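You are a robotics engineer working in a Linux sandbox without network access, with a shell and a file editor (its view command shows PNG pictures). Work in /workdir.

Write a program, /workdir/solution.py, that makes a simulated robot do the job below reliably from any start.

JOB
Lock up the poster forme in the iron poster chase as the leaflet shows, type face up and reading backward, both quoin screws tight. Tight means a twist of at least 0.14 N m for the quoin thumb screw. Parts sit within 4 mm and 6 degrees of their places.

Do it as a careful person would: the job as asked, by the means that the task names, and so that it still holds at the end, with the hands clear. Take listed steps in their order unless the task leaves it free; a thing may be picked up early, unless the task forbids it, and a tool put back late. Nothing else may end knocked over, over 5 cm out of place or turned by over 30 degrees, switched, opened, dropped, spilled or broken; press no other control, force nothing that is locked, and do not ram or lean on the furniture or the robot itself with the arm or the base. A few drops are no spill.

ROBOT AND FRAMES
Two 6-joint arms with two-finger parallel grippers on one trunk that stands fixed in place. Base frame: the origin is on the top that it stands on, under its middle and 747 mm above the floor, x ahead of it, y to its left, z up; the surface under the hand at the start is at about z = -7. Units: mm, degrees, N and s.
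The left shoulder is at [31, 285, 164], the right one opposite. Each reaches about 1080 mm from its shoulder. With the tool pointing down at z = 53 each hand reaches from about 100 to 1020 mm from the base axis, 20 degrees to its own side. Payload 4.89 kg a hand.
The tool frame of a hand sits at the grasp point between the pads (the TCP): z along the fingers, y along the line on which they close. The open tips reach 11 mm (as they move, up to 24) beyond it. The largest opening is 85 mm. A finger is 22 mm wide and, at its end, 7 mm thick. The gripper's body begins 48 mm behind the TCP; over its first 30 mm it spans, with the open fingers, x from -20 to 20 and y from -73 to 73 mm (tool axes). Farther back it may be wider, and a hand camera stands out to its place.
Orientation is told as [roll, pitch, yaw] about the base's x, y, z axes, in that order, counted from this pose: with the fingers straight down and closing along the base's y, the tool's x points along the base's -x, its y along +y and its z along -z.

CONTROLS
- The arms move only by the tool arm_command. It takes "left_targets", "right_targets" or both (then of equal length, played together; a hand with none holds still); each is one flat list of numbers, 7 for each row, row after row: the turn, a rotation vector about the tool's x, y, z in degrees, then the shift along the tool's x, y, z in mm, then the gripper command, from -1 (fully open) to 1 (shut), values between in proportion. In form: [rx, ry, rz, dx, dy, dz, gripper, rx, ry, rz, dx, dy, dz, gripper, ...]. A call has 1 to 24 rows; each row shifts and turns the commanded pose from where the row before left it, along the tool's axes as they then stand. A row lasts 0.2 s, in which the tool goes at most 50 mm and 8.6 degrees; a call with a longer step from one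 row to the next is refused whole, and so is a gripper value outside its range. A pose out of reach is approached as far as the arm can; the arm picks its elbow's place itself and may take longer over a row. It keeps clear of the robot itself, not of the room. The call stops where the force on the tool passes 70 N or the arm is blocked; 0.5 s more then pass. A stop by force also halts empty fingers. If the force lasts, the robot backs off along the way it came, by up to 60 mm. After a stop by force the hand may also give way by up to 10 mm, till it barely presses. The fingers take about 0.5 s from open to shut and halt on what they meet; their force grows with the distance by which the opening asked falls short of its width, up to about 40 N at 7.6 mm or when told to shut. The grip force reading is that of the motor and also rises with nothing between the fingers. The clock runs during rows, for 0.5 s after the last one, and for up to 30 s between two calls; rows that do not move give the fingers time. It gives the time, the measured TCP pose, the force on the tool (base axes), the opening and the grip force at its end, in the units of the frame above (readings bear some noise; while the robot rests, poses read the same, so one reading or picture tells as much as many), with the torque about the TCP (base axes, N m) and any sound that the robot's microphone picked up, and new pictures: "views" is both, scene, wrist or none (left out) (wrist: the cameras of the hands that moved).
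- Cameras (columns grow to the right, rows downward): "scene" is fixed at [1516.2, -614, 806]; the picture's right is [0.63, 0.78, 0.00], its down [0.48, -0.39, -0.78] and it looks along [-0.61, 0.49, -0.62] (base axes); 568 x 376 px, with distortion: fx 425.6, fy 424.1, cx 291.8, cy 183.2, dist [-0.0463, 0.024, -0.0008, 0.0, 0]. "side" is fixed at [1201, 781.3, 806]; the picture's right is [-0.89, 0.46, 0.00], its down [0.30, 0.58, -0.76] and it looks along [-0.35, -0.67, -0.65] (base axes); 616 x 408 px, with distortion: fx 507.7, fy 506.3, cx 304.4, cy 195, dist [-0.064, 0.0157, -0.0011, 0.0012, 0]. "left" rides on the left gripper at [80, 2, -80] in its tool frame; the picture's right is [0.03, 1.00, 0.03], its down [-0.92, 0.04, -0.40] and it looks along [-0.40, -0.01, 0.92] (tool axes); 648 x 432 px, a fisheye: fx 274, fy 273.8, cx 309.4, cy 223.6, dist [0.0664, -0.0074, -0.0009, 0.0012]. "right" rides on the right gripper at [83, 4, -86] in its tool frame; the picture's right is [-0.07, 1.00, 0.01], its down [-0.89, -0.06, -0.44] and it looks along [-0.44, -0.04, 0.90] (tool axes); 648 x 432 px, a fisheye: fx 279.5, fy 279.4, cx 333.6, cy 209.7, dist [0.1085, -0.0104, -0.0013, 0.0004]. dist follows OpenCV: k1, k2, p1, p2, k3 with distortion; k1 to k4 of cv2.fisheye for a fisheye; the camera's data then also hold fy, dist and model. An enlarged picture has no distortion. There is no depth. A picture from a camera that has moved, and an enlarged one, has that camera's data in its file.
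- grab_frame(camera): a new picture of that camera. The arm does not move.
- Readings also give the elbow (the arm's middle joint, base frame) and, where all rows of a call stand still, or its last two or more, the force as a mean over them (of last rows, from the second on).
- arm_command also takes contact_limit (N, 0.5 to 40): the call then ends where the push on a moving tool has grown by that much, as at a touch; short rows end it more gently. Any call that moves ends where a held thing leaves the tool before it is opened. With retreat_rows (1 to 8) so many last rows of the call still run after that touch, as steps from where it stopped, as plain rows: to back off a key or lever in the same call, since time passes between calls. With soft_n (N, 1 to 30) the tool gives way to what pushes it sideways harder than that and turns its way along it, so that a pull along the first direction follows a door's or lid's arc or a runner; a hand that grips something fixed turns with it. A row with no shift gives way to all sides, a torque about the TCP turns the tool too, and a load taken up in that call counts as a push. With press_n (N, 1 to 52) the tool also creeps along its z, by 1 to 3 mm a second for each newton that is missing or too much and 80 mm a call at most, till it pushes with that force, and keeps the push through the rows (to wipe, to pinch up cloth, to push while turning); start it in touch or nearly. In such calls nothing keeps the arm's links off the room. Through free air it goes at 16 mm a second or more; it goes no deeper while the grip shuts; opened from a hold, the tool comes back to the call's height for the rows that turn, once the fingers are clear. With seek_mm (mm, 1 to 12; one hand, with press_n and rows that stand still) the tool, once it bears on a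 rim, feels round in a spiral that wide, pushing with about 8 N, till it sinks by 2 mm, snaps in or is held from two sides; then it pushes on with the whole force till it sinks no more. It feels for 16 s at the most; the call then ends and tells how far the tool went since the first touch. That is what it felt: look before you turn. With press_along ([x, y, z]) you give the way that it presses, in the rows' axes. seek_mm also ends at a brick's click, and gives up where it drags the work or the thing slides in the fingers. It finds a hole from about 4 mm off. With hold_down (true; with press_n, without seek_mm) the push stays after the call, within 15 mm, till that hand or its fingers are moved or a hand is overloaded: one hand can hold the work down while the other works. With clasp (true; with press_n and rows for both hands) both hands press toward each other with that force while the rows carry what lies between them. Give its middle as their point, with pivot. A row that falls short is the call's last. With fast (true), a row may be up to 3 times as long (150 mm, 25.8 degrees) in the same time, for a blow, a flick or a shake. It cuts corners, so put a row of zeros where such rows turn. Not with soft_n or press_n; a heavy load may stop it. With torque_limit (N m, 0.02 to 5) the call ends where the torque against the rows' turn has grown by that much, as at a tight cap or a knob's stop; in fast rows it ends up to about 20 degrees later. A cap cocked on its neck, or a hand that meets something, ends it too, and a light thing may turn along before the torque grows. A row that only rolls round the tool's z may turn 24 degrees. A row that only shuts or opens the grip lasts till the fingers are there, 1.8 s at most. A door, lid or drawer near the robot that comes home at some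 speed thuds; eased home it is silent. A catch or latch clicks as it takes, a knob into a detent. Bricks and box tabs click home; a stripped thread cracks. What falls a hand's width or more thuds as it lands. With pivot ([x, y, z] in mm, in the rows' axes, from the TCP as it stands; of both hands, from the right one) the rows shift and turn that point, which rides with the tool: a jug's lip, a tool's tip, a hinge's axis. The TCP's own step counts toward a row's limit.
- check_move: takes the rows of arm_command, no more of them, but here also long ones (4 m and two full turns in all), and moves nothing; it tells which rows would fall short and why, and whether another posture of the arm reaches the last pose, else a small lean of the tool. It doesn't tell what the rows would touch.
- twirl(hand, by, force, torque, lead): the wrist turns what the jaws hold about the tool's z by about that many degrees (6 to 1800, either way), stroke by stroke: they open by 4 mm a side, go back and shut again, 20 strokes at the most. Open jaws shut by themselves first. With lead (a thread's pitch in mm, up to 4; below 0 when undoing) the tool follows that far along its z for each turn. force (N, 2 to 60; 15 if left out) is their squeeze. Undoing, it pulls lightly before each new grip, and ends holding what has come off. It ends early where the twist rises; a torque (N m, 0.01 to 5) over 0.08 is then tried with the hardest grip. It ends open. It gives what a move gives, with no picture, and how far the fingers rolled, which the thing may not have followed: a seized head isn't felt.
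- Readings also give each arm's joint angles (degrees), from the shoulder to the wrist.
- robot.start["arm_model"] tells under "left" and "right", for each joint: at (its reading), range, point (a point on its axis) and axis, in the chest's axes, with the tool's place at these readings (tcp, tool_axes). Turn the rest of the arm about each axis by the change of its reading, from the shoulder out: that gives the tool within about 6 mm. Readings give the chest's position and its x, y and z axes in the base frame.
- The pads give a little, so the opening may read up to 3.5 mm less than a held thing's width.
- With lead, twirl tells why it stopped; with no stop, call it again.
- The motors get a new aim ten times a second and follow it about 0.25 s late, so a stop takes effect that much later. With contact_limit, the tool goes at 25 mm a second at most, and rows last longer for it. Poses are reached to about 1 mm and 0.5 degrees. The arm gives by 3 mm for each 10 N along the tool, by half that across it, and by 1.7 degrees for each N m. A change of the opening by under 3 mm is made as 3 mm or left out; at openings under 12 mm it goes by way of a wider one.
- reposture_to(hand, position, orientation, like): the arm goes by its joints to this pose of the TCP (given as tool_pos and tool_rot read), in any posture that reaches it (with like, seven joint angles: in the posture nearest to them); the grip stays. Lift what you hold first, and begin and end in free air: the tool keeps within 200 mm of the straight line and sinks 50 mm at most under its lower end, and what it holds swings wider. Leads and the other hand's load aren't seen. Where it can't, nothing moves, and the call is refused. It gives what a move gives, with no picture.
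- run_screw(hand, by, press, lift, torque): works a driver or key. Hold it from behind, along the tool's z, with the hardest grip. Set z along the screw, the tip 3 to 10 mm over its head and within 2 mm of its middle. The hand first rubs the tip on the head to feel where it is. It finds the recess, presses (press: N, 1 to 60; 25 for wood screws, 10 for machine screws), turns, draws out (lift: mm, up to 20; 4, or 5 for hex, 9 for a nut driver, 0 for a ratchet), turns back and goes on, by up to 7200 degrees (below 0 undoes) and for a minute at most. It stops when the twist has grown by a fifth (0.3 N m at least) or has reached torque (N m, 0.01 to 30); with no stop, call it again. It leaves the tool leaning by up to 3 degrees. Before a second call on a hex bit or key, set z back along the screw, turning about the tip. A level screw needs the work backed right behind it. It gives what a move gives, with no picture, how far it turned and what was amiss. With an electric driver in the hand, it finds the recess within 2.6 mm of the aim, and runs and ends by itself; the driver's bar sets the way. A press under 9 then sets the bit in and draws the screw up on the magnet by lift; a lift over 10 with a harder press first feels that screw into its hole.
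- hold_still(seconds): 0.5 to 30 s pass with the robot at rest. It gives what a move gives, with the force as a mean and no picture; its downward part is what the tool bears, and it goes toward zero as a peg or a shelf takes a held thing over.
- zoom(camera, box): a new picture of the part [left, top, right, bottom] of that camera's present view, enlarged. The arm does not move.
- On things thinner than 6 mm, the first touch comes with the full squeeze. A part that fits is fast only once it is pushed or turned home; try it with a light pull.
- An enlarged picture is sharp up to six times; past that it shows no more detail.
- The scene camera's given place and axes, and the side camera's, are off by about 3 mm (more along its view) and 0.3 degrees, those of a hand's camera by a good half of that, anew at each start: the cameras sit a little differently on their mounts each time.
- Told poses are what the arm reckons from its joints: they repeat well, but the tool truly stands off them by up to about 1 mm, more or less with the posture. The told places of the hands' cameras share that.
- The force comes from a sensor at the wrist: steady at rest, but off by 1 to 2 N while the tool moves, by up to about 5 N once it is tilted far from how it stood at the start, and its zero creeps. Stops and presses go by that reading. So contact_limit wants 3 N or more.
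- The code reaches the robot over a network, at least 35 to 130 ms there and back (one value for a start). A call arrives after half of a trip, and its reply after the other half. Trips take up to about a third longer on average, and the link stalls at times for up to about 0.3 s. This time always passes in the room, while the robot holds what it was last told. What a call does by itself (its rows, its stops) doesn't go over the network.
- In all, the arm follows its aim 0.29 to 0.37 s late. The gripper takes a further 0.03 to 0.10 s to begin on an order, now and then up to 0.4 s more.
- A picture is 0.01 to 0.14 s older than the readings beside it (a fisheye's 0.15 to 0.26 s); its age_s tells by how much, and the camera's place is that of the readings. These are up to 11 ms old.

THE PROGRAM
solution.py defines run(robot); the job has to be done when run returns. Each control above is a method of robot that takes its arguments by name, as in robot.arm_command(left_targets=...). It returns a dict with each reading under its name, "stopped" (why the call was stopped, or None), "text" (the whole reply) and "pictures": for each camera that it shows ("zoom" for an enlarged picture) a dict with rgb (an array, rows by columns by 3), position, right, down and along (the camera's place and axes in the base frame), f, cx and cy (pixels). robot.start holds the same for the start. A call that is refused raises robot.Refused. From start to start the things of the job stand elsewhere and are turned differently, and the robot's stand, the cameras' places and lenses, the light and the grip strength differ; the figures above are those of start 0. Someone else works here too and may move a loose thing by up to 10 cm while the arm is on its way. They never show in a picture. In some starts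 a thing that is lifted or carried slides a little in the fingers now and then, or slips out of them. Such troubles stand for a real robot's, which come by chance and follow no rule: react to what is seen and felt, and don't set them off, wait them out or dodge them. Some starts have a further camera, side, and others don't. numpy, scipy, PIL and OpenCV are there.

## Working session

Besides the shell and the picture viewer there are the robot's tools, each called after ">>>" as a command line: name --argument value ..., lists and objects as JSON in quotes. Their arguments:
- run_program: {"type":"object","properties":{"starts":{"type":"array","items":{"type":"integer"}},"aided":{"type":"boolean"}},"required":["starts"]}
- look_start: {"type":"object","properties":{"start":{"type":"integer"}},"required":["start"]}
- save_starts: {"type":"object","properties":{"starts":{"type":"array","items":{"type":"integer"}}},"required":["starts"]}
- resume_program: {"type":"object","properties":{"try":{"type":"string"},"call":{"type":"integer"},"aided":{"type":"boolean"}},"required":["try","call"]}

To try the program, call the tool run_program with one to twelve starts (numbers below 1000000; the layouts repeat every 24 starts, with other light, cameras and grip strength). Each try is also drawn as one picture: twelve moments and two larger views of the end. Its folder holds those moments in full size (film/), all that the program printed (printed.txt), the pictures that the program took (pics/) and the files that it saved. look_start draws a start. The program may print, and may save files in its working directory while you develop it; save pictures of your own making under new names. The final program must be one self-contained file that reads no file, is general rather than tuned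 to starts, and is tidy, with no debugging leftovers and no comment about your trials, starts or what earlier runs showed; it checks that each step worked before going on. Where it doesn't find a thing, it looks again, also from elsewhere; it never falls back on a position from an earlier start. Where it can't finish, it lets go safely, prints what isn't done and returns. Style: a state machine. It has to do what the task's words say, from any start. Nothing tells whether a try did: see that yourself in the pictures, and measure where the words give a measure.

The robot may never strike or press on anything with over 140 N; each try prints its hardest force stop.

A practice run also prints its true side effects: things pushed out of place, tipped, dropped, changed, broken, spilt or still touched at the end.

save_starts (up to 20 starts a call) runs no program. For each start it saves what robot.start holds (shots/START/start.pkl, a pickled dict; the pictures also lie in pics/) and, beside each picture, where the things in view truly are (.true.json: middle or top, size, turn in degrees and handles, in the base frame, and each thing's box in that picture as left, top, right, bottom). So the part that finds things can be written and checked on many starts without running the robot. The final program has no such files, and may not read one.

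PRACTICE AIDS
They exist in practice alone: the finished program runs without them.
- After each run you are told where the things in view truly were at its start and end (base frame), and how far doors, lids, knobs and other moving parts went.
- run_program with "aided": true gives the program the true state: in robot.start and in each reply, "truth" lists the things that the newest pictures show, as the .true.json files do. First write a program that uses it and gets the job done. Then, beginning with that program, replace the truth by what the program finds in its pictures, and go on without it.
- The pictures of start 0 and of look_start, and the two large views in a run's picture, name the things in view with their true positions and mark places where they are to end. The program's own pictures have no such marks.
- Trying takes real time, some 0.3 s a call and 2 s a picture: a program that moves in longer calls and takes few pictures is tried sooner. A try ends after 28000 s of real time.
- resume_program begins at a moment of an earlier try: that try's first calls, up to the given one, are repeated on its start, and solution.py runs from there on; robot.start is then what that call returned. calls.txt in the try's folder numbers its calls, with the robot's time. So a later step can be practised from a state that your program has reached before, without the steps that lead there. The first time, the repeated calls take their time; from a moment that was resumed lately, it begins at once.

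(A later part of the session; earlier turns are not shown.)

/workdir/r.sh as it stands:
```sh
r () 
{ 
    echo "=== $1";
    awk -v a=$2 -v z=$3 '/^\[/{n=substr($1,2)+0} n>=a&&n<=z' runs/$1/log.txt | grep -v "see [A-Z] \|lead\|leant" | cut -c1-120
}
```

```bash
cd /workdir && source r.sh; r 048_start294 760 830 | cut -c1-170; sed -n 165,253p src/70_skills.py
```

```text
=== 048_start294
[771] PUSH side stick t 1303.5
Setback: the fingers met something behind the side stick.
[774] RECOVER side stick t 1308.9
[775] PUSH side stick t 1310.5
Setback: the fingers met something behind the side stick.
[779] RECOVER side stick t 1316.5
[780] PUSH side stick t 1318.1
Setback: the fingers met something behind the side stick.
[783] RECOVER side stick t 1323.2
[784] PUSH side stick t 1324.8
Setback: the fingers met something behind the side stick.
[789] RECOVER side stick t 1331.8
[790] PUSH side stick t 1333.4
Setback: the fingers met something behind the side stick.
[795] RECOVER side stick t 1340.9
[796] INSPECT quoin t 1342.6
  see beech stick 0.81 moved -0.5 -0.4 0.1 at -0.1 -0.2
  see rule 0.78 moved -0.0 -0.2 -0.1 at -0.1 -0.8
  rides? E 0.77 0.84 2.6 120
  rides? L 0.76 0.85 3.2 120
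  see beech stick 0.74 moved 0.5 1.0 -0.2 at 0.0 -0.4
  see side stick 0.83 moved 1.7 7.6 -0.7 at -0.4 -3.0
[802] PLAN quoin t 1348.5
  quoin right 51 6 in
  see quoin 0.89 moved 0.2 -1.1 0.0 at -419.7 -2.5
  grip 14.5 14.3 69.8 err 0.4 0.2 0.2 F 0.8 -0.3 -0.8 lean 0
  hold -0.0 1.1 -0.2 r 0.9 0.2 -0.3 0.93 0.85 0.51
  hold 0.0 -0.3 -0.4 r 0.8 0.0 0.1 0.96 0.88 0.88
Setback: the right arm has no room where it is to go.
[817] RECOVER quoin t 1379.5
  hold 0.0 0.3 -0.1 r -0.2 -0.7 0.0 0.95 0.87 0.87
  lowered 0.8 off -0.6 0.1 0.8 F 1.6 -0.1 -2.6
[827] INSPECT quoin t 1395.1
  see beech stick 0.77 moved -0.7 0.4 -0.1 at 0.3 0.5
  rides? T 0.74 0.84 3.4 119
  see rule 0.79 moved -0.5 0.5 -0.1 at 0.5 -0.2
  rides? E 0.78 0.85 3.2 119
  see beech stick 0.86 moved -0.4 0.3 0.0 at 0.3 0.0
  see side stick 0.88 moved -0.3 0.3 -0.0 at -0.1 -3.3
        if arm.feel_to(part.pose @ grasp.pose):
            raise Setback("the fingers met something beside the screw")
        way = quoin.place[:3, 0] * (quoin.place[:3, 0] @ (quoin.place - part.pose)[:3, 3])
        if norm(way) > 2:
            arm.grip(grasp.width - 10)
            arm.feel(way, 6, 1.0)
            arm.grip(grasp.width + 10)
            part.pose = shift(way) @ part.pose
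        quoin.pose = quoin.place
        for _ in range(16):
            stopped = arm.call("twirl", hand=arm.name, by=TWIRL, torque=TWIST, lead=pitch)["stopped"]
            print('  twirl',stopped and stopped[:20],arm.readings.get('fingers rolled'),f((arm.pose-part.pose@grasp.pose)[:3,3]),f(arm.posture[3:5]),arm.opening)#D
            part.pose = shift(Z * max(-pitch * TWIRL / 360, lowest - part.pose[2, 3])) @ part.pose
            arm.grip(grasp.width + 10)
            arm.settle(part.pose @ grasp.pose, 0.8)
            if stopped and self.bears_twist(arm, grasp.width):
                part.pose, part.home = shift(Z * (lowest - part.pose[2, 3])) @ part.pose, True
                break
        arm.slide(Z * HOVER)
        if not part.home:
            part.forget()
            raise Setback("the screw does not come tight")

    def bears_twist(self, arm, width):
        """Whether the screw between the jaws resists a twist safely over the one that counts as tight."""
        def twist():
            return np.mean([arm.call("hold_still", seconds=0.5)[f"{arm.name}_moment"][2] for _ in range(2)])

        slack, found = twist(), 0.0
        arm.grip(width - 10)
        for _ in range(14 * (arm.opening > width - 4.5)):
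            arm.play([arm.pose @ turn(Z * 1.0)])
            found = twist() - slack
            print('  twist',f(found,3),f(arm.posture[5]),arm.opening)#D
            if found > (TIGHT + TWIST) / 2:
                break
        arm.grip(width + 10)
        return found > (TIGHT + TWIST) / 2

    def push(self, part, way, short, arm, pose, opening, length):
        """Push a part in the chase until it bears, or until it is `short` of its place."""
        self.rig.go(arm, shift(Z * HOVER) @ pose, opening)
        arm.settle(shift(Z * 24) @ pose, 0.6)
        if arm.feel_to(pose, 4, 3):
            raise Setback(f"the fingers met something behind the {part.name}")
        start = arm.pose
        touched = arm.feel(way * (length - short if short else length + 3), 6, 1.6)
        print('  pushed',touched,'open',opening,f([length,way@(arm.pose-start)[:3,3]]),'F',f(arm.force))#D
        part.pose = shift(way * (way @ (part.place - part.pose)[:3, 3] - short)) @ part.pose
        part.home = touched or not short
        arm.slide(way * -min(way @ (arm.pose - start)[:3, 3], 7), 4)
        arm.slide(Z * HOVER)
        arm.grip(60)
        self.look_at(arm, part, 3)

    def drag(self, part, arm, pose, way):
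        """Draw a part a little way with the finger tips on its top."""
        self.rig.go(arm, shift(Z * HOVER) @ pose, 0.0)
        arm.settle(shift(Z * 22) @ pose, 0.6)
        arm.feel(Z * -27, 3, 1.2)
        pressing = dict(press_n=6, press_along=(-arm.pose[2, :3]).tolist())
        arm.play([shift(max(share, 0) * way) @ arm.pose for share in np.linspace(-0.4, 1, 15)], **pressing)
        print('  dragged',f((arm.pose-pose)[:3,3]),'F',f(arm.force))#D
        part.pose = shift(way) @ part.pose
        arm.slide(Z * HOVER)
        arm.grip(60)

    def sweep(self, stroke):
        """Make a stroke with the rake or the shut fingers; where the part has gone is then to be seen."""
        arm, part, start = stroke.arm, stroke.part, stroke.start
        if arm.held:
            rake = start @ arm.hold
            self.carry_over(arm, rake, exactly=False)
            start = rake @ inverse(arm.hold)
        else:
            self.rig.go(arm, shift(Z * HOVER) @ start, 0.0)
        expected = part.middle
        self.look_at(arm, part)
        start = shift(part.middle - expected) @ start
        if arm.feel_to(start, 3, 4) and arm.pose[2, 3] > start[2, 3] + 6.5:
            raise Setback(f"something is in the way beside the {part.name}")
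        arm.feel(stroke.way, 10, 5)
        print('  swept',part.kind,arm.name,arm.held and arm.held.kind,f([stroke.gain,norm(stroke.way)],0),'err',f(arm.pose[:3,3]-start[:3,3]-stroke.way),'to',f([*stroke.end[:2,3],heading(stroke.end[:,0])],0))#D
        arm.slide(unit(stroke.way) * -6, 4)
        part.pose = stroke.end
        part.forget()
        arm.slide(Z * HOVER)
```

```bash
cd /workdir && source r.sh; r 048_start294 735 772 | cut -c1-170; r 048_start309 1125 1200 | cut -c1-170; grep -h "met something behind" runs/04*/log.txt | sort | uniq -c; grep -c "met something behind" runs/04*/log.txt | grep -v ":0"; grep -c "met something beside" runs/04*/log.txt | grep -v ":0"
```

```text
=== 048_start294
[749] PLAN side stick t 1276.0
  side stick left 50 9 in
  see side stick 0.85 moved 0.4 0.3 0.1 at -52.8 -202.3
  grip 15.5 15.6 57.6 err -0.5 0.1 -0.1 F -0.5 0.0 0.3 lean 0
  hold 0.2 0.3 1.1 r 0.0 0.7 -0.0 0.92 0.82 0.83
  hold 0.0 0.2 0.4 r -0.0 0.1 0.1 0.86 0.78 0.78
  see side stick 0.80 moved -1.4 -10.2 -0.3 at 1.1 4.6
[771] PUSH side stick t 1303.5
Setback: the fingers met something behind the side stick.
=== 048_start309
[1136] PUSH side stick t 2158.4
  pushed False open 32 6.9 5.0 F -0.1 1.0 0.9
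  see side stick 0.57 moved 0.5 -1.0 -0.7 at -0.5 -0.7
[1145] INSPECT quoin t 2170.3
  see beech stick 0.82 moved -0.4 0.5 -0.1 at 0.4 0.1
  see rule 0.81 moved -0.1 0.2 -0.3 at 0.6 -0.8
  see beech stick 0.81 moved 1.1 -0.7 -0.1 at 0.5 -1.6
  rides? beech stick 0.82 0.91 2.0 120
  see side stick 0.81 moved -0.8 0.4 -0.1 at 0.2 -1.2
[1151] PUSH beech stick t 2175.9
Setback: the fingers met something behind the beech stick.
[1154] RECOVER beech stick t 2187.1
[1155] INSPECT quoin t 2188.6
  see beech stick 0.78 moved -0.1 -0.1 0.1 at 0.3 0.2
  rides? T 0.63 0.76 3.4 122
  see rule 0.71 moved -0.1 0.2 -0.1 at 0.8 -0.7
  rides? rule 0.70 0.82 -7.9 122
  rides? E 0.72 0.80 2.9 122
  rides? L 0.72 0.82 3.7 122
  see beech stick 0.64 moved 0.3 0.1 -0.2 at 0.6 -1.8
  rides? beech stick 0.64 0.87 8.1 122
  see side stick 0.79 moved -0.1 -0.1 0.1 at 0.3 -1.1
[1161] PLAN beech stick t 2194.9
  beech stick left 511 89 stage
  see beech stick 0.72 moved 2.4 0.2 -1.9 at 1.1 -0.9
  grip 15.7 4.8 0.1 err -0.2 -0.2 -0.5 F 0.2 0.5 0.9 lean 0
Setback: the jaws did not shut on the beech stick.
[1168] RECOVER beech stick t 2210.7
[1169] SEARCH beech stick t 2212.2
  found 852 59 6 91 1.00
[1175] PUSH beech stick t 2222.1
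  dragged -6.2 -0.3 0.7 F 1.4 1.5 6.7
  see beech stick 0.58 moved 1.3 -2.2 -0.1 at -1.8 -11.4
[1184] PUSH beech stick t 2246.0
  dragged -2.1 -0.1 0.9 F 0.5 -0.8 6.4
  see beech stick 0.54 moved 0.4 0.3 0.3 at -1.6 -8.8
[1194] PUSH beech stick t 2264.8
  pushed False open 32 11.4 13.0 F 3.7 0.7 0.5
  see beech stick 0.74 moved -1.1 -0.6 1.1 at -2.1 1.1
      1 Setback: the fingers met something behind the beech stick.
      5 Setback: the fingers met something behind the side stick.
runs/048_start294/log.txt:5
runs/048_start309/log.txt:1
runs/041_start224/log.txt:1
runs/045_start275/log.txt:1
runs/046_start276/log.txt:4
```

```bash
cd /workdir && source r.sh; r 046_start276 560 660 | cut -c1-170; awk '$1>=591 && $1<=625' runs/046_start276/calls2.txt | cut -c1-150
```

```text
=== 046_start276
[580] PUSH L t 955.2
  pushed False open 0 18.3 20.0 F 5.0 1.4 -0.1
[591] PLAN A t 970.9
  A right 32 5 in
Setback: the fingers met something beside the letter A.
[596] RECOVER A t 979.3
[597] PLAN A t 980.7
  A right 36 5 in
Setback: the fingers met something beside the letter A.
[603] RECOVER A t 991.6
[604] PLAN A t 993.1
  A right 66 23 in
Setback: the fingers met something beside the letter A.
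[612] RECOVER A t 1006.8
[613] PLAN A t 1008.3
  A right 70 23 in
Setback: the fingers met something beside the letter A.
[619] RECOVER A t 1020.1
[620] PLAN A t 1021.6
  A right 92 5 in
  grip 51.4 51.2 62.7 err -0.0 -0.2 0.2 F 0.0 0.1 0.8 lean 0
  hold -0.2 -0.5 -0.3 r 0.2 -0.0 -0.2 0.77 0.69 0.71 0.26
  hold 0.2 -0.0 -0.5 r -0.3 -0.2 -0.0 0.82 0.73 0.74 0.29
  lowered 0.8 off -0.6 -0.9 0.8 F 0.1 0.0 0.2
  slid -0.6 -16.7 1.5 F -0.3 1.3 -0.1
[645] PUSH A t 1056.2
  pushed False open 0 18.7 21.3 F 4.4 0.4 -0.3
[656] PLAN S t 1072.2
  S right 33 9 in
  grip 51.4 51.2 63.2 err -1.0 0.3 0.6 F 0.9 -0.2 1.1 lean 0
  hold -0.2 1.1 -0.7 r 0.2 0.7 0.2 0.76 0.69 0.40 0.21
  hold 0.2 0.1 0.3 r 0.1 -0.6 0.1 0.75 0.67 0.67 0.29
  lowered 0.4 off 0.7 -0.4 0.4 F 1.1 0.7 0.3
  slid -0.1 -16.5 1.2 F 1.0 2.1 -0.4
592 right arm_command 680.2 -329.8 55.2 P -4 510 55 0 0 -20 F 0.9 0.2 -0.1 o 85.3 
593 right arm_command 680.3 -329.4 55.1 P -4 511 55 0 0 -20 F 0.8 0.2 0.3 o 85.3 
595 right arm_command 681.2 -328.5 45.8 P -4 514 46 -0 0 -20 F 0.1 0.3 0.8 o 59.2 
596 right arm_command 680.7 -329.3 21.9 P -4 513 22 -0 0 -20 F 0.2 0.3 2.1 o 59.2 stopped in row 8 (right hand): the force on the tool changed by as m
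597 right arm_command 679.8 -329.2 61.8 P -4 512 62 -0 0 -20 F 0.3 -0.2 -0.3 o 59.2 
598 right arm_command 679.7 -329.4 55.0 P -4 512 55 -0 -0 156 F 0.3 0.6 -0.1 o 85.3 
599 right arm_command 679.8 -329.5 54.0 P -4 512 54 -0 -0 160 F 0.4 0.5 0.1 o 85.3 
600 right arm_command 679.8 -329.5 54.1 P -4 512 54 -0 -0 160 F 0.7 0.4 0.5 o 85.3 
602 right arm_command 679.8 -329.4 45.7 P -4 512 46 -0 -0 161 F 0.1 0.5 0.1 o 59.2 
603 right arm_command 680.1 -328.8 22.2 P -4 512 22 -0 -0 160 F 0.8 -0.7 1.5 o 59.2 stopped in row 8 (right hand): the force on the tool changed by as
604 right arm_command 680.1 -328.7 62.6 P -4 512 63 0 -0 161 F 0.0 -0.3 -0.6 o 59.2 
605 right arm_command 683.4 -328.4 57.2 P -2 591 57 -16 -5 -7 F -1.4 0.7 0.2 o 85.3 
606 right arm_command 683.6 -328.7 56.6 P -2 596 57 -17 -5 -17 F -0.9 0.9 1.3 o 85.3 
607 right arm_command 683.6 -328.8 56.5 P -2 596 56 -17 -5 -17 F -1.0 0.6 1.3 o 85.3 
609 right arm_command 684.1 -327.6 48.3 P -2 598 48 -18 -5 -17 F -1.0 0.3 0.7 o 59.2 
610 right arm_command 684.6 -329.5 47.8 P -2 596 48 -17 -6 -17 F -1.5 0.4 0.8 o 59.2 
611 right arm_command 684.3 -327.9 47.9 P -2 597 48 -17 -5 -17 F -1.3 0.1 1.4 o 59.2 
612 right arm_command 686.3 -328.4 21.8 P -2 599 22 -17 -5 -17 F -1.1 0.4 1.2 o 59.2 stopped in row 8 (right hand): the force on the tool changed by a
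613 right arm_command 684.6 -327.6 61.4 P -2 597 61 -17 -5 -17 F -0.7 0.3 0.9 o 59.2 
614 right arm_command 685.0 -328.1 59.1 P -2 597 59 -17 -5 153 F -0.9 0.8 0.4 o 85.3 
615 right arm_command 685.0 -328.1 59.2 P -2 598 59 -17 -6 163 F -1.4 0.8 0.7 o 85.3 
616 right arm_command 685.0 -328.1 59.2 P -2 597 59 -17 -6 163 F -1.2 1.0 0.9 o 85.3 
618 right arm_command 683.1 -328.8 47.6 P -2 595 48 -17 -6 163 F -1.3 0.7 0.4 o 59.2 
619 right arm_command 683.4 -328.9 23.0 P -2 596 23 -17 -5 163 F -1.1 0.1 1.0 o 59.2 stopped in row 8 (right hand): the force on the tool changed by a
620 right arm_command 682.9 -328.8 62.8 P -2 595 63 -17 -6 163 F -1.4 0.8 0.2 o 59.2 
621 right arm_command 680.2 -329.8 55.8 P -4 517 56 -1 0 -9 F -0.2 0.2 0.9 o 85.3 
622 right arm_command 679.6 -329.3 56.1 P -4 511 56 0 0 -20 F 0.2 0.1 0.3 o 85.3 
623 right arm_command 679.5 -329.3 56.0 P -4 511 56 0 0 -20 F 0.1 0.1 0.4 o 85.3 
625 right arm_command 681.7 -329.2 45.5 P -4 514 46 -0 -0 -20 F -0.6 0.2 0.0 o 59.2 
```

```bash
cd /workdir; ls; wc -l src/*; cat build.py; cat ed.py; cat sb.sh; cat r.sh
```

```text
beside.pkl
build.py
cardlib.py
cards.pkl
cards2.pkl
ch.pkl
col.pkl
dev.py
dv.py
e.py
ed.py
fit2.py
glyph.pkl
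kin0.py
lean.pkl
lib0.py
mkworlds.py
model_fit.py
mont.py
off.py
parts.pkl
pics
pl.py
plot_layouts.py
poly.pkl
probes
r.sh
refine_glyph.py
runs
sb.sh
shots
show.py
solution.py
src
start0
sweeps.pkl
t.py
t1.py
t1.txt
t2.py
t2.txt
t_blk.py
t_cal.py
t_cal2.py
t_col.py
t_draw.py
t_hold.py
t_job.py
t_job.txt
t_l7.py
t_lean.py
t_lean2.py
t_plan.py
t_push.py
t_rake.py
t_reach.py
t_scr.py
t_survey.py
t_sw.py
t_sw2.py
t_sw3.py
t_sw4.py
t_sw5.py
t_top.py
t_tops.py
trace.py
v
worlds.pkl
worlds_old.pkl
   135 src/10_geometry.py
   146 src/20_models.py
   113 src/30_views.py
   106 src/32_search.py
    99 src/34_fixtures.py
   222 src/36_parts.py
   207 src/40_kinematics.py
   134 src/45_arm.py
   197 src/48_bench.py
   113 src/50_rig.py
   439 src/60_grasps.py
   207 src/65_raking.py
   253 src/70_skills.py
   417 src/80_job.py
  2788 total
import glob,sys,pickle,base64
def source(extra=None,state=None):
    s=''.join(open(f).read() for f in sorted(glob.glob('/workdir/src/*.py')))
    if extra=='final': return ''.join(l for l in s.splitlines(True) if not l.rstrip().endswith('#D'))
    if state:
        f,*n=state.split(':'); d=pickle.load(open(f,'rb')); d=d[int(n[0])] if n else d
        s+='\nCALL=%s'%(n[-1] if n else 0)+'\nSTATE=%r\n'%pickle.dumps({k:v for k,v in d.items() if k not in('wide','overview')})
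    return s+('\n'+open('/workdir/probes/common.py').read()+open(extra).read() if extra else '')
if __name__=='__main__': open('/workdir/solution.py','w').write(source(*sys.argv[1:]))
import glob
def sub(a,b,f=None):
    F=[g for g in ([f] if f else glob.glob('/workdir/src/*.py')) if a in open(g).read()]
    assert len(F)==1 and open(F[0]).read().count(a)==1,(a,F)
    s=open(F[0]).read(); open(F[0],'w').write(s.replace(a,b))
def cut(a,z,b):
    F=[g for g in glob.glob('/workdir/src/*.py') if a in open(g).read()]
    assert len(F)==1 and open(F[0]).read().count(a)==1,(a,F)
    s=open(F[0]).read(); i=s.index(a); j=s.index(z,i+1) if z else len(s); open(F[0],'w').write(s[:i]+b+s[j:])
for d in runs/$1*; do echo "== $d"; awk '/^\[/{n=$1} /Setback|!!/{ if ($0 !~ /fingers rolled|first touch/) {s=$0; sub(/^ +/,"",s); sub(/Setback: the /,"",s); sub(/; the commanded.*/,"",s); if (s==p) c++; else {if (c) printf " x%d", c+1; printf "%s%s %s", (p?"\n":""), n, substr(s,1,150); c=0}; p=s}} END{if (c) printf " x%d", c+1; print ""}' $d/log.txt; done
r () 
{ 
    echo "=== $1";
    awk -v a=$2 -v z=$3 '/^\[/{n=substr($1,2)+0} n>=a&&n<=z' runs/$1/log.txt | grep -v "see [A-Z] \|lead\|leant" | cut -c1-120
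}
```

```bash
cd /workdir; cat src/80_job*
```

```text
# ----------------------------------------------------------------------------
# The job, as a state machine
# ----------------------------------------------------------------------------
HALFWAY = 7
PATIENCE, TOLL = 18.0, 0.08  # for each step of the leaflet, and what each state takes of it


class State(Enum):
    GET_BEARINGS = auto()
    LOOK_BACK = auto()
    MEASURE_CHASE = auto()
    SURVEY = auto()
    CHOOSE = auto()
    SEARCH = auto()
    RAKE = auto()
    PLAN = auto()
    FETCH = auto()
    DELIVER = auto()
    PUSH = auto()
    LOOSEN = auto()
    TIGHTEN = auto()
    INSPECT = auto()
    RECOVER = auto()
    LEAVE = auto()
    END = auto()


class Job:
    """Each state is the method of its name, which returns the next state."""

    def __init__(self, robot):
        self.bench = Bench()
        self.rig = Rig(robot, self.bench)
        self.planner = Planner(self.rig)
        self.raking = Raking(self.planner)
        self.hands = Hands(self.planner)
        self.wide, self.searched = [], []
        self.part, self.move = None, None
        self.inspected = None
        self.margin = 8.0
        self.raking_from = 1  # the step from which parts are brought into reach ahead of their turn
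        self.spent, self.plans, self.pushes, self.stuck = Counter(), Counter(), Counter(), Counter()

    def run(self, state=State.GET_BEARINGS):
        while state is not State.END:
            self.spent[self.bench.step] += TOLL
            if self.spent[self.bench.step] > PATIENCE:
                state = State.LEAVE
            note(self,state)#D
            try:
                state = getattr(self, state.name.lower())()
            except Setback as setback:
                print(f"Setback: {setback}.")
                self.spent[self.bench.step] += setback.weight
                state = State.RECOVER

    @property
    def busy_arm(self):
        return next((arm for arm in self.rig.arms if arm.held), None)

    def get_bearings(self):
        """Find the chase and the cards from afar, with the hands raised."""
        bench, rig = self.bench, self.rig
        for arm in rig.arms:
            arm.slide(Z * max(430 - arm.pose[2, 3], 30), 40)
        afar = [View(rig.arms[0].call("grab_frame", camera=name)["pictures"][name]) for name in rig.fixed]
        self.wide += [*afar, *(rig.look_around(arm) for arm in rig.arms)]
        sights = [find_chase(view, (100, -800), (1200, 800), 7, 5) for view in self.wide[-2 - len(afar):]]
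        bench.chase, bench.scale, support = max(sights, key=last)
        print('chase',f([s[2] for s in sights],2))#D
        if support < 0.7:
            raise Setback("the chase is not in sight")
        bench.cards = find_cards(self.wide, bench.chase, bench.top)
        if len(bench.cards) < 2 and self.spent[bench.step] < 2:
            raise Setback("a card may be out of sight")
        return State.LOOK_BACK

    def look_back(self):
        """See what stands by each shoulder, and have the arm wait where it is clear of that."""
        bench, rig = self.bench, self.rig
        for arm in rig.arms:
            rig.drive(arm, LOOKING_BACK)
            tops = find_frames(rig.look_around(arm), arm.linkage.shoulder, bench.top + bench.scale * FRAME_HEIGHT)
            arm.linkage.beside = np.insert(tops, 3, FRAME_BERTH, 1)
            postures = np.array([[swing, *PARKED[1:]] for swing in np.arange(PARKED[0], LOOKING_BACK[0] + 1)])
            arm.parked = postures[np.minimum(rig.space(arm).arm_room(postures), 20).argmax()]
            print('beside',arm.name,len(tops),arm.parked[0])#D
        return State.MEASURE_CHASE

    def feel_bed(self, arm):
        """The height of the chase's bed by this arm's readings, or None if it can't get there."""
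        spots = lattice((-55, -20, 20, 55), (-50, -10, 30), range(0, 360, 30)).reshape(-1, 3)
        poses = self.bench.chase @ flats(*spots.T[:2], tip_reach(0), spots[:, 2]) @ DOWN
        space = self.rig.space(arm)
        rooms = np.min([space.arm_room(arm.linkage.postures(shift(Z * z) @ poses), 0) for z in (-5, 45)], 0)
        if rooms.max() < 4:
            return None
        effort = norm((arm.linkage.postures(poses) - arm.posture) * EFFORT)
        arm.asked = 0.0
        self.rig.go(arm, shift(Z * 45) @ poses[np.argmax(np.minimum(rooms, 25) - effort / 100)])
        arm.slide(Z * -20)
        if not arm.feel(Z * -50, 3):
            raise Setback("the chase's bed was not felt")
        arm.slide(Z * 3)
        arm.feel(Z * -8, 3, 0.7)
        height = arm.pose[2, 3] - tip_reach(0)
        print('bed',arm.name,round(height,2),arm.force,round(self.bench.chase[2,3],1))#D
        arm.slide(Z * 50)
        arm.asked = WIDE
        return height

    def measure_chase(self):
        """Look at the empty chase from all sides and touch it; that also sets the hands' cameras right."""
        bench, views, heights = self.bench, [], {}
        for arm in self.rig.arms:
            own = []
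            for distance in (290, 210, 210, 210):
                own += filter(None, [self.rig.visit(bench.chase[:3, 3], 150, distance, [arm], own, all_round=True)])
            if own and not views:
                spans = dict(x=14, y=14, z=12, rz=2)
                bench.chase = fit(own, CHASE.scaled(bench.scale), bench.chase, spans)[0]
            height = self.feel_bed(arm) if own else None
            if height is not None:
                heights[arm] = height
            views += own
        if not heights:
            raise Setback("the chase is out of reach")
        bench.chase[2, 3] = next(iter(heights.values()))
        offsets = {arm: Z * (heights.get(arm, bench.chase[2, 3]) - bench.chase[2, 3]) for arm in self.rig.arms}
        bench.chase, bench.scale, support, hands = calibrate(views, bench.chase, bench.scale, offsets)
        print('calibrated',round(support,2),round(bench.scale,3),[h[1].round(1) for h in hands.values()])#D
        if support < 0.7:
            raise Setback("the chase was not seen well")
        for arm, (correction, offset) in hands.items():
            arm.correction, arm.offset = correction, offset
        exact = [view for view in self.wide if view.arm]
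        for view in exact:
            view.arm.correct(view)
        bench.cards = max(find_cards(self.wide, bench.chase, bench.top, exact), bench.cards, key=len)
        bench.lay_out()
        return State.SURVEY

    def survey(self):
        """Find all the loose parts from above; those that seem toppled are left for a closer look."""
        bench, views = self.bench, []
        for spot in ((400, -60), (0, -150), (-400, -40)):
            views += filter(None, [self.rig.visit(carry(bench.chase, [*spot, 0]), 270, 420)])
        corners = Box.between([-700, -420, 0], [700, 330, 0]).at(bench.chase).points(1e4)
        identify(Chart(views, corners.min(0), corners.max(0), 2), bench.parts, bench.top, bench.low(), ANY_WAY_UP)
        pickle.dump([pack(v) for v in views],open('survey.pkl','wb')); print('missing',[p.kind for p in bench.parts if p.pose is None])#D
        bench.note_extent()
        for part in bench.loose():
            if part.pose[2, 2] < 0.9:
                part.forget()
        return State.CHOOSE

    def choose(self):
        """Decide what the first step of the leaflet that is still open needs."""
        bench = self.bench
        self.part = next((part for part in bench.steps if part.pose is None), None)
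        if self.part:
            return State.SEARCH
        if self.busy_arm:
            return State.RAKE
        locks = {quoin: (stick, screw) for stick, quoin, screw in bench.locks()}
        for quoin, (_, screw) in locks.items():
            screw.place[:2, 3] = (quoin.pose if quoin.near_place(15, 6) else quoin.place)[:2, 3]
        for bench.step, self.part in enumerate(bench.steps):
            part = self.part
            stick, screw = locks.get(part, (None, None))
            slack = 6 if part.kind == "screw" else 3.3 if part.home or part in map(first, locks.values()) else 2.5
            if part.near_place(slack + self.leniency(part), 3 + self.leniency(part)):
                continue
            if screw and screw.near_place(6, 3) and part.near_place(15, 6):
                screw.home = False
                continue
            if part.kind in ("quoin", "screw") and self.inspected != part.kind:
                return State.INSPECT
            if stick and not stick.home:
                self.part = stick
                return State.PUSH
            if part.kind not in ("quoin", "screw") and part.near_place(WITHIN_A_PUSH, 8 + 6 * (part.kind in GLYPHS)):
                return State.PUSH
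            return State.RAKE if self.wanted_nearer() else State.PLAN
        self.part = next((screw for _, screw in locks.values() if not screw.home), None)
        if self.part:
            return State.TIGHTEN
        return State.LEAVE if self.inspected == "all" else State.INSPECT

    def leniency(self, part):
        """What several pushes have not taken up is left for the quoins to close."""
        return np.interp(self.pushes[part], (2, 7), (0, 3))

    def wanted_nearer(self):
        """The parts out of reach that are needed now or in this half of the forme."""
        bench = self.bench
        needed = bench.steps[bench.step:HALFWAY if bench.step < HALFWAY else None]
        needed = needed if bench.step >= self.raking_from else needed[:1]
        far = [part for part in bench.loose() if not (bench.in_chase(part.middle) or self.planner.in_reach(part))]
        lacking = Counter(part.kind for part in needed) - Counter(part.kind for part in bench.loose(far))
        return [part for part in far if part.kind in lacking]

    def search(self):
        """Look for a lost part: round the spot where it was last seen, then with empty hands all over the bench."""
        bench, part = self.bench, self.part
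        spots = [carry(bench.chase, [x, y, 0]) for x in (0, -240, -480, 240, 480) for y in (-200, 70 * bool(x))]
        if part.last_seen is not None:
            spots = sorted([part.last_seen, *spots], key=lambda spot: norm(spot - part.last_seen))
        for index, spot in enumerate(spots):
            if index > 2 and self.busy_arm:
                return self.free_hand(self.busy_arm)
            centre, views = np.array([*spot[:2], bench.top]), []
            for _ in range(1 + (spot is part.last_seen or bench.in_chase(spot))):
                views += filter(None, [self.rig.visit(centre, 190, 290, shun=[*views, *self.searched])])
            self.searched += views
            if views:
                bench.take_stock(views, centre, [arm.held for arm in self.rig.arms])
            if part.pose is not None:
                self.searched.clear()
                print('  found',f([*part.pose[:3,3],heading(part.pose[:,0])],0),f(part.pose[2,2],2))#D
                return State.CHOOSE
        raise Setback(f"the {part.name} was not found", 7)

    def rake(self):
        """Bring parts into reach, one stroke at a time; get a rake if the fingers won't do."""
        arm, wanted = self.busy_arm, self.wanted_nearer()
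        if arm:
            far = [part for part in self.bench.loose([arm.held, *wanted]) if not self.planner.in_reach(part)]
            for part in (*wanted, *far):
                strokes = (self.raking.stroke(arm, part, arm.held, arm.hold, self.margin - less) for less in (0, 2))
                stroke = next(filter(None, strokes), None)
                if stroke and (part in wanted or stroke.gain > 35):
                    return self.sweep(stroke)
            return self.free_hand(arm)
        nudges = [stroke for part in wanted for stroke in self.raking.nudges(part)]
        for stroke in nudges:
            if self.planner.in_reach(stroke.part, stroke.end):
                return self.sweep(stroke)
        self.margin = 8.0
        self.move = next(filter(None, (self.raking.next_move(part, self.margin, 14) for part in wanted)), None)
        if self.move:
            return State.FETCH
        if self.bench.step < len(self.bench.steps) - 6 and all(part.kind != self.part.kind for part in wanted):
            self.raking_from = self.bench.step + 1
            return State.CHOOSE
        self.move = next(filter(None, self.last_resorts(wanted)), None)
        if self.move:
            return State.FETCH
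        if not nudges:
            raise Setback(f"the {wanted[0].name} is out of reach", 7)
        return self.sweep(nudges[0])

    def last_resorts(self, wanted):
        """Moves for parts that no rake brings in easily: to make room round them, and to do with less of it."""
        planner, raking = self.planner, self.raking
        planner.margin = MARGIN
        yield from map(planner.clear_away, wanted)
        yield from map(planner.make_room, wanted)
        far = [other for part in wanted for other in self.bench.crowding(part)
               if other not in wanted and not planner.in_reach(other)]
        self.margin = 3.0
        yield from (raking.next_move(part, self.margin, 14) for part in (*wanted, *far))
        planner.margin = LEAST_MARGIN
        yield from map(planner.clear_away, wanted)
        yield from (raking.next_move(part, self.margin, 0) for part in wanted)

    def sweep(self, stroke):
        self.hands.sweep(stroke)
        self.raking.idle.clear()
        return State.CHOOSE

    def free_hand(self, arm):
        self.move = self.planner.lay_down(arm)
        if self.move is None:
            raise Setback(f"there is nowhere to put the {arm.held.name} down")
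        return State.DELIVER

    def plan(self):
        """Find the next move of the part, or of its twin if that is easier; failing that, make room round it."""
        part, others = self.part, self.bench.loose([self.part])
        self.plans[part] += 1
        self.planner.margin = np.interp(self.plans[part], (3, 5), (MARGIN, LEAST_MARGIN))
        for stray in (other for other in others if self.bench.plate.distance(other.middle) < -3):
            self.move = self.planner.clear_away(stray)
            if self.move:
                return State.FETCH
            if self.bench.in_chase(stray.middle) and self.stuck[stray] < 5:
                self.part = stray
                return State.LOOSEN
        self.move = self.planner.next_move(part)
        if self.move is None and self.bench.in_chase(part.middle):
            return State.LOOSEN
        for twin in (other for other in others if other.kind == part.kind and not self.bench.in_chase(part.middle)):
            part.pose, twin.pose = twin.pose, part.pose
            move = self.planner.next_move(part)
            if move and (self.move is None or move.cost < self.move.cost):
                self.move = move
            else:
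                part.pose, twin.pose = twin.pose, part.pose
        if self.move is None or (self.plans[part] > 3 and self.move.cost > 2 * DETOUR):
            self.move = self.planner.make_room(part) or self.move
        if self.move:
            return State.FETCH
        self.planner.reached[part.kind, part.pose.tobytes()] = bool(self.planner.failed)
        self.planner.failed.clear()
        raise Setback(f"no hand can take the {part.name}")

    def fetch(self):
        print(' ',self.move.part.kind,self.move.arm.name,f([self.move.cost,self.move.grasp.cost],0),'in' if self.move.setting else 'rake' if self.move.goal is None else 'stage')#D
        tool = self.move.part.pose @ self.move.grasp.pose
        try:
            self.hands.pick(self.move.arm, self.move.part, self.move.grasp)
        except Setback:
            self.planner.failed.append(tool)
            raise
        self.planner.failed.clear()
        self.pushes[self.move.part] = 0
        return State.DELIVER

    def deliver(self):
        if self.move.goal is None:
            return State.CHOOSE
        if self.move.onward:
            self.hands.hand_over(self.move)
            self.move = self.move.onward
            return State.DELIVER
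        if not self.move.setting:
            self.hands.put_aside(self.move)
        elif self.move.part.kind == "screw":
            self.hands.seat(self.move)
        else:
            self.hands.put_in(self.move)
        return State.CHOOSE

    def push(self):
        """Push the part across its row or along it; the side stick leaves the foot quoin some room at first."""
        part, ((_, foot_quoin, _), (side_stick, _, _)) = self.part, self.bench.locks()
        x, y, _ = carry(inverse(part.place), part.pose[:3, 3])
        along = abs(x) > max(1.5 + self.leniency(part), -y)
        self.pushes[part] += 1
        way = -np.sign(x) * part.place[:3, 0] if along else part.place[:3, 1]
        short = (0.1 if along else 0 if foot_quoin.near_place(4, 6) else 1.8) * (part is side_stick)
        offer = self.planner.push(part, way)
        if offer:
            self.hands.push(part, way, short, *offer)
            part.home &= not along
        elif part.near_place(3.3, 3):
            part.home = True
        else:
            offer = self.planner.drag(part, way)
            if offer is None:
                return State.PLAN
            self.hands.drag(part, *offer)
            self.hands.look_at(offer[0], part)
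        return State.CHOOSE

    def loosen(self):
        """Draw a part that is stuck in the chase clear, unless a second look at it comes first."""
        part = self.part
        self.stuck[part] += 1
        attempt = self.stuck[part] - 1 - (part.pose[2, 2] > 0.9)
        offer = self.planner.drag_clear(part, attempt) if attempt >= 0 else None
        if offer:
            self.hands.drag(part, *offer)
        part.forget()
        raise Setback(f"the {part.name} is hard to take where it lies", 0.7)

    def tighten(self):
        self.hands.tighten(self.part, next(quoin for _, quoin, screw in self.bench.locks() if screw is self.part))
        self.inspected = None
        return State.CHOOSE

    def inspect(self):
        """Check all that lies in the chase."""
        bench, views = self.bench, []
        for _ in range(2):
            views += filter(None, [self.rig.visit(bench.chase[:3, 3], 120, 200, shun=views)])
        bench.check_forme(views)
        self.inspected = self.part.kind if self.part else "all"
        return State.CHOOSE

    def recover(self):
        """Lift the hands clear, and put down what they hold."""
        for arm in self.rig.arms:
            if not arm.held and arm.asked < arm.opening - 3:
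                arm.grip(arm.opening + 6)
            if arm.pose[2, 3] < self.bench.top + 75:
                arm.slide(Z * HOVER)
        if not self.bench.parts:
            return State.GET_BEARINGS
        if not self.bench.lying():
            return State.SURVEY
        self.inspected = None
        return self.free_hand(self.busy_arm) if self.busy_arm else State.CHOOSE

    def leave(self):
        """Let go, take the hands away, and tell what is not done."""
        for arm in sorted(self.rig.arms, key=lambda one: one.pose[2, 3]):
            with suppress(Setback):
                if arm.held:
                    arm.feel(Z * (self.bench.top - arm.pose[2, 3]), 3, 4)
                    self.hands.let_go(arm, 12)
                elif arm.asked < arm.opening - 3:
                    arm.grip(arm.opening + 6)
                arm.slide(Z * HOVER)
                self.rig.go(arm, arm.linkage.poses(arm.parked)[0], WIDE)
        undone = [f"the {part.name} is not in its place" for part in self.bench.steps if not part.near_place(4, 6)]
        undone += ["a screw is not tight" for part in self.bench.steps if part.kind == "screw" and not part.home]
        if not self.bench.steps:
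            undone = ["the chase was not found"]
        print(f"Not done: {'; '.join(undone)}." if undone else "The forme is locked up.")
        say(f"Not done: {undone[0]}" if undone else "locked", {k:round(v) for k,v in self.spent.items() if v>2})#D
        return State.END


def run(robot):
    Job(robot).run()
```

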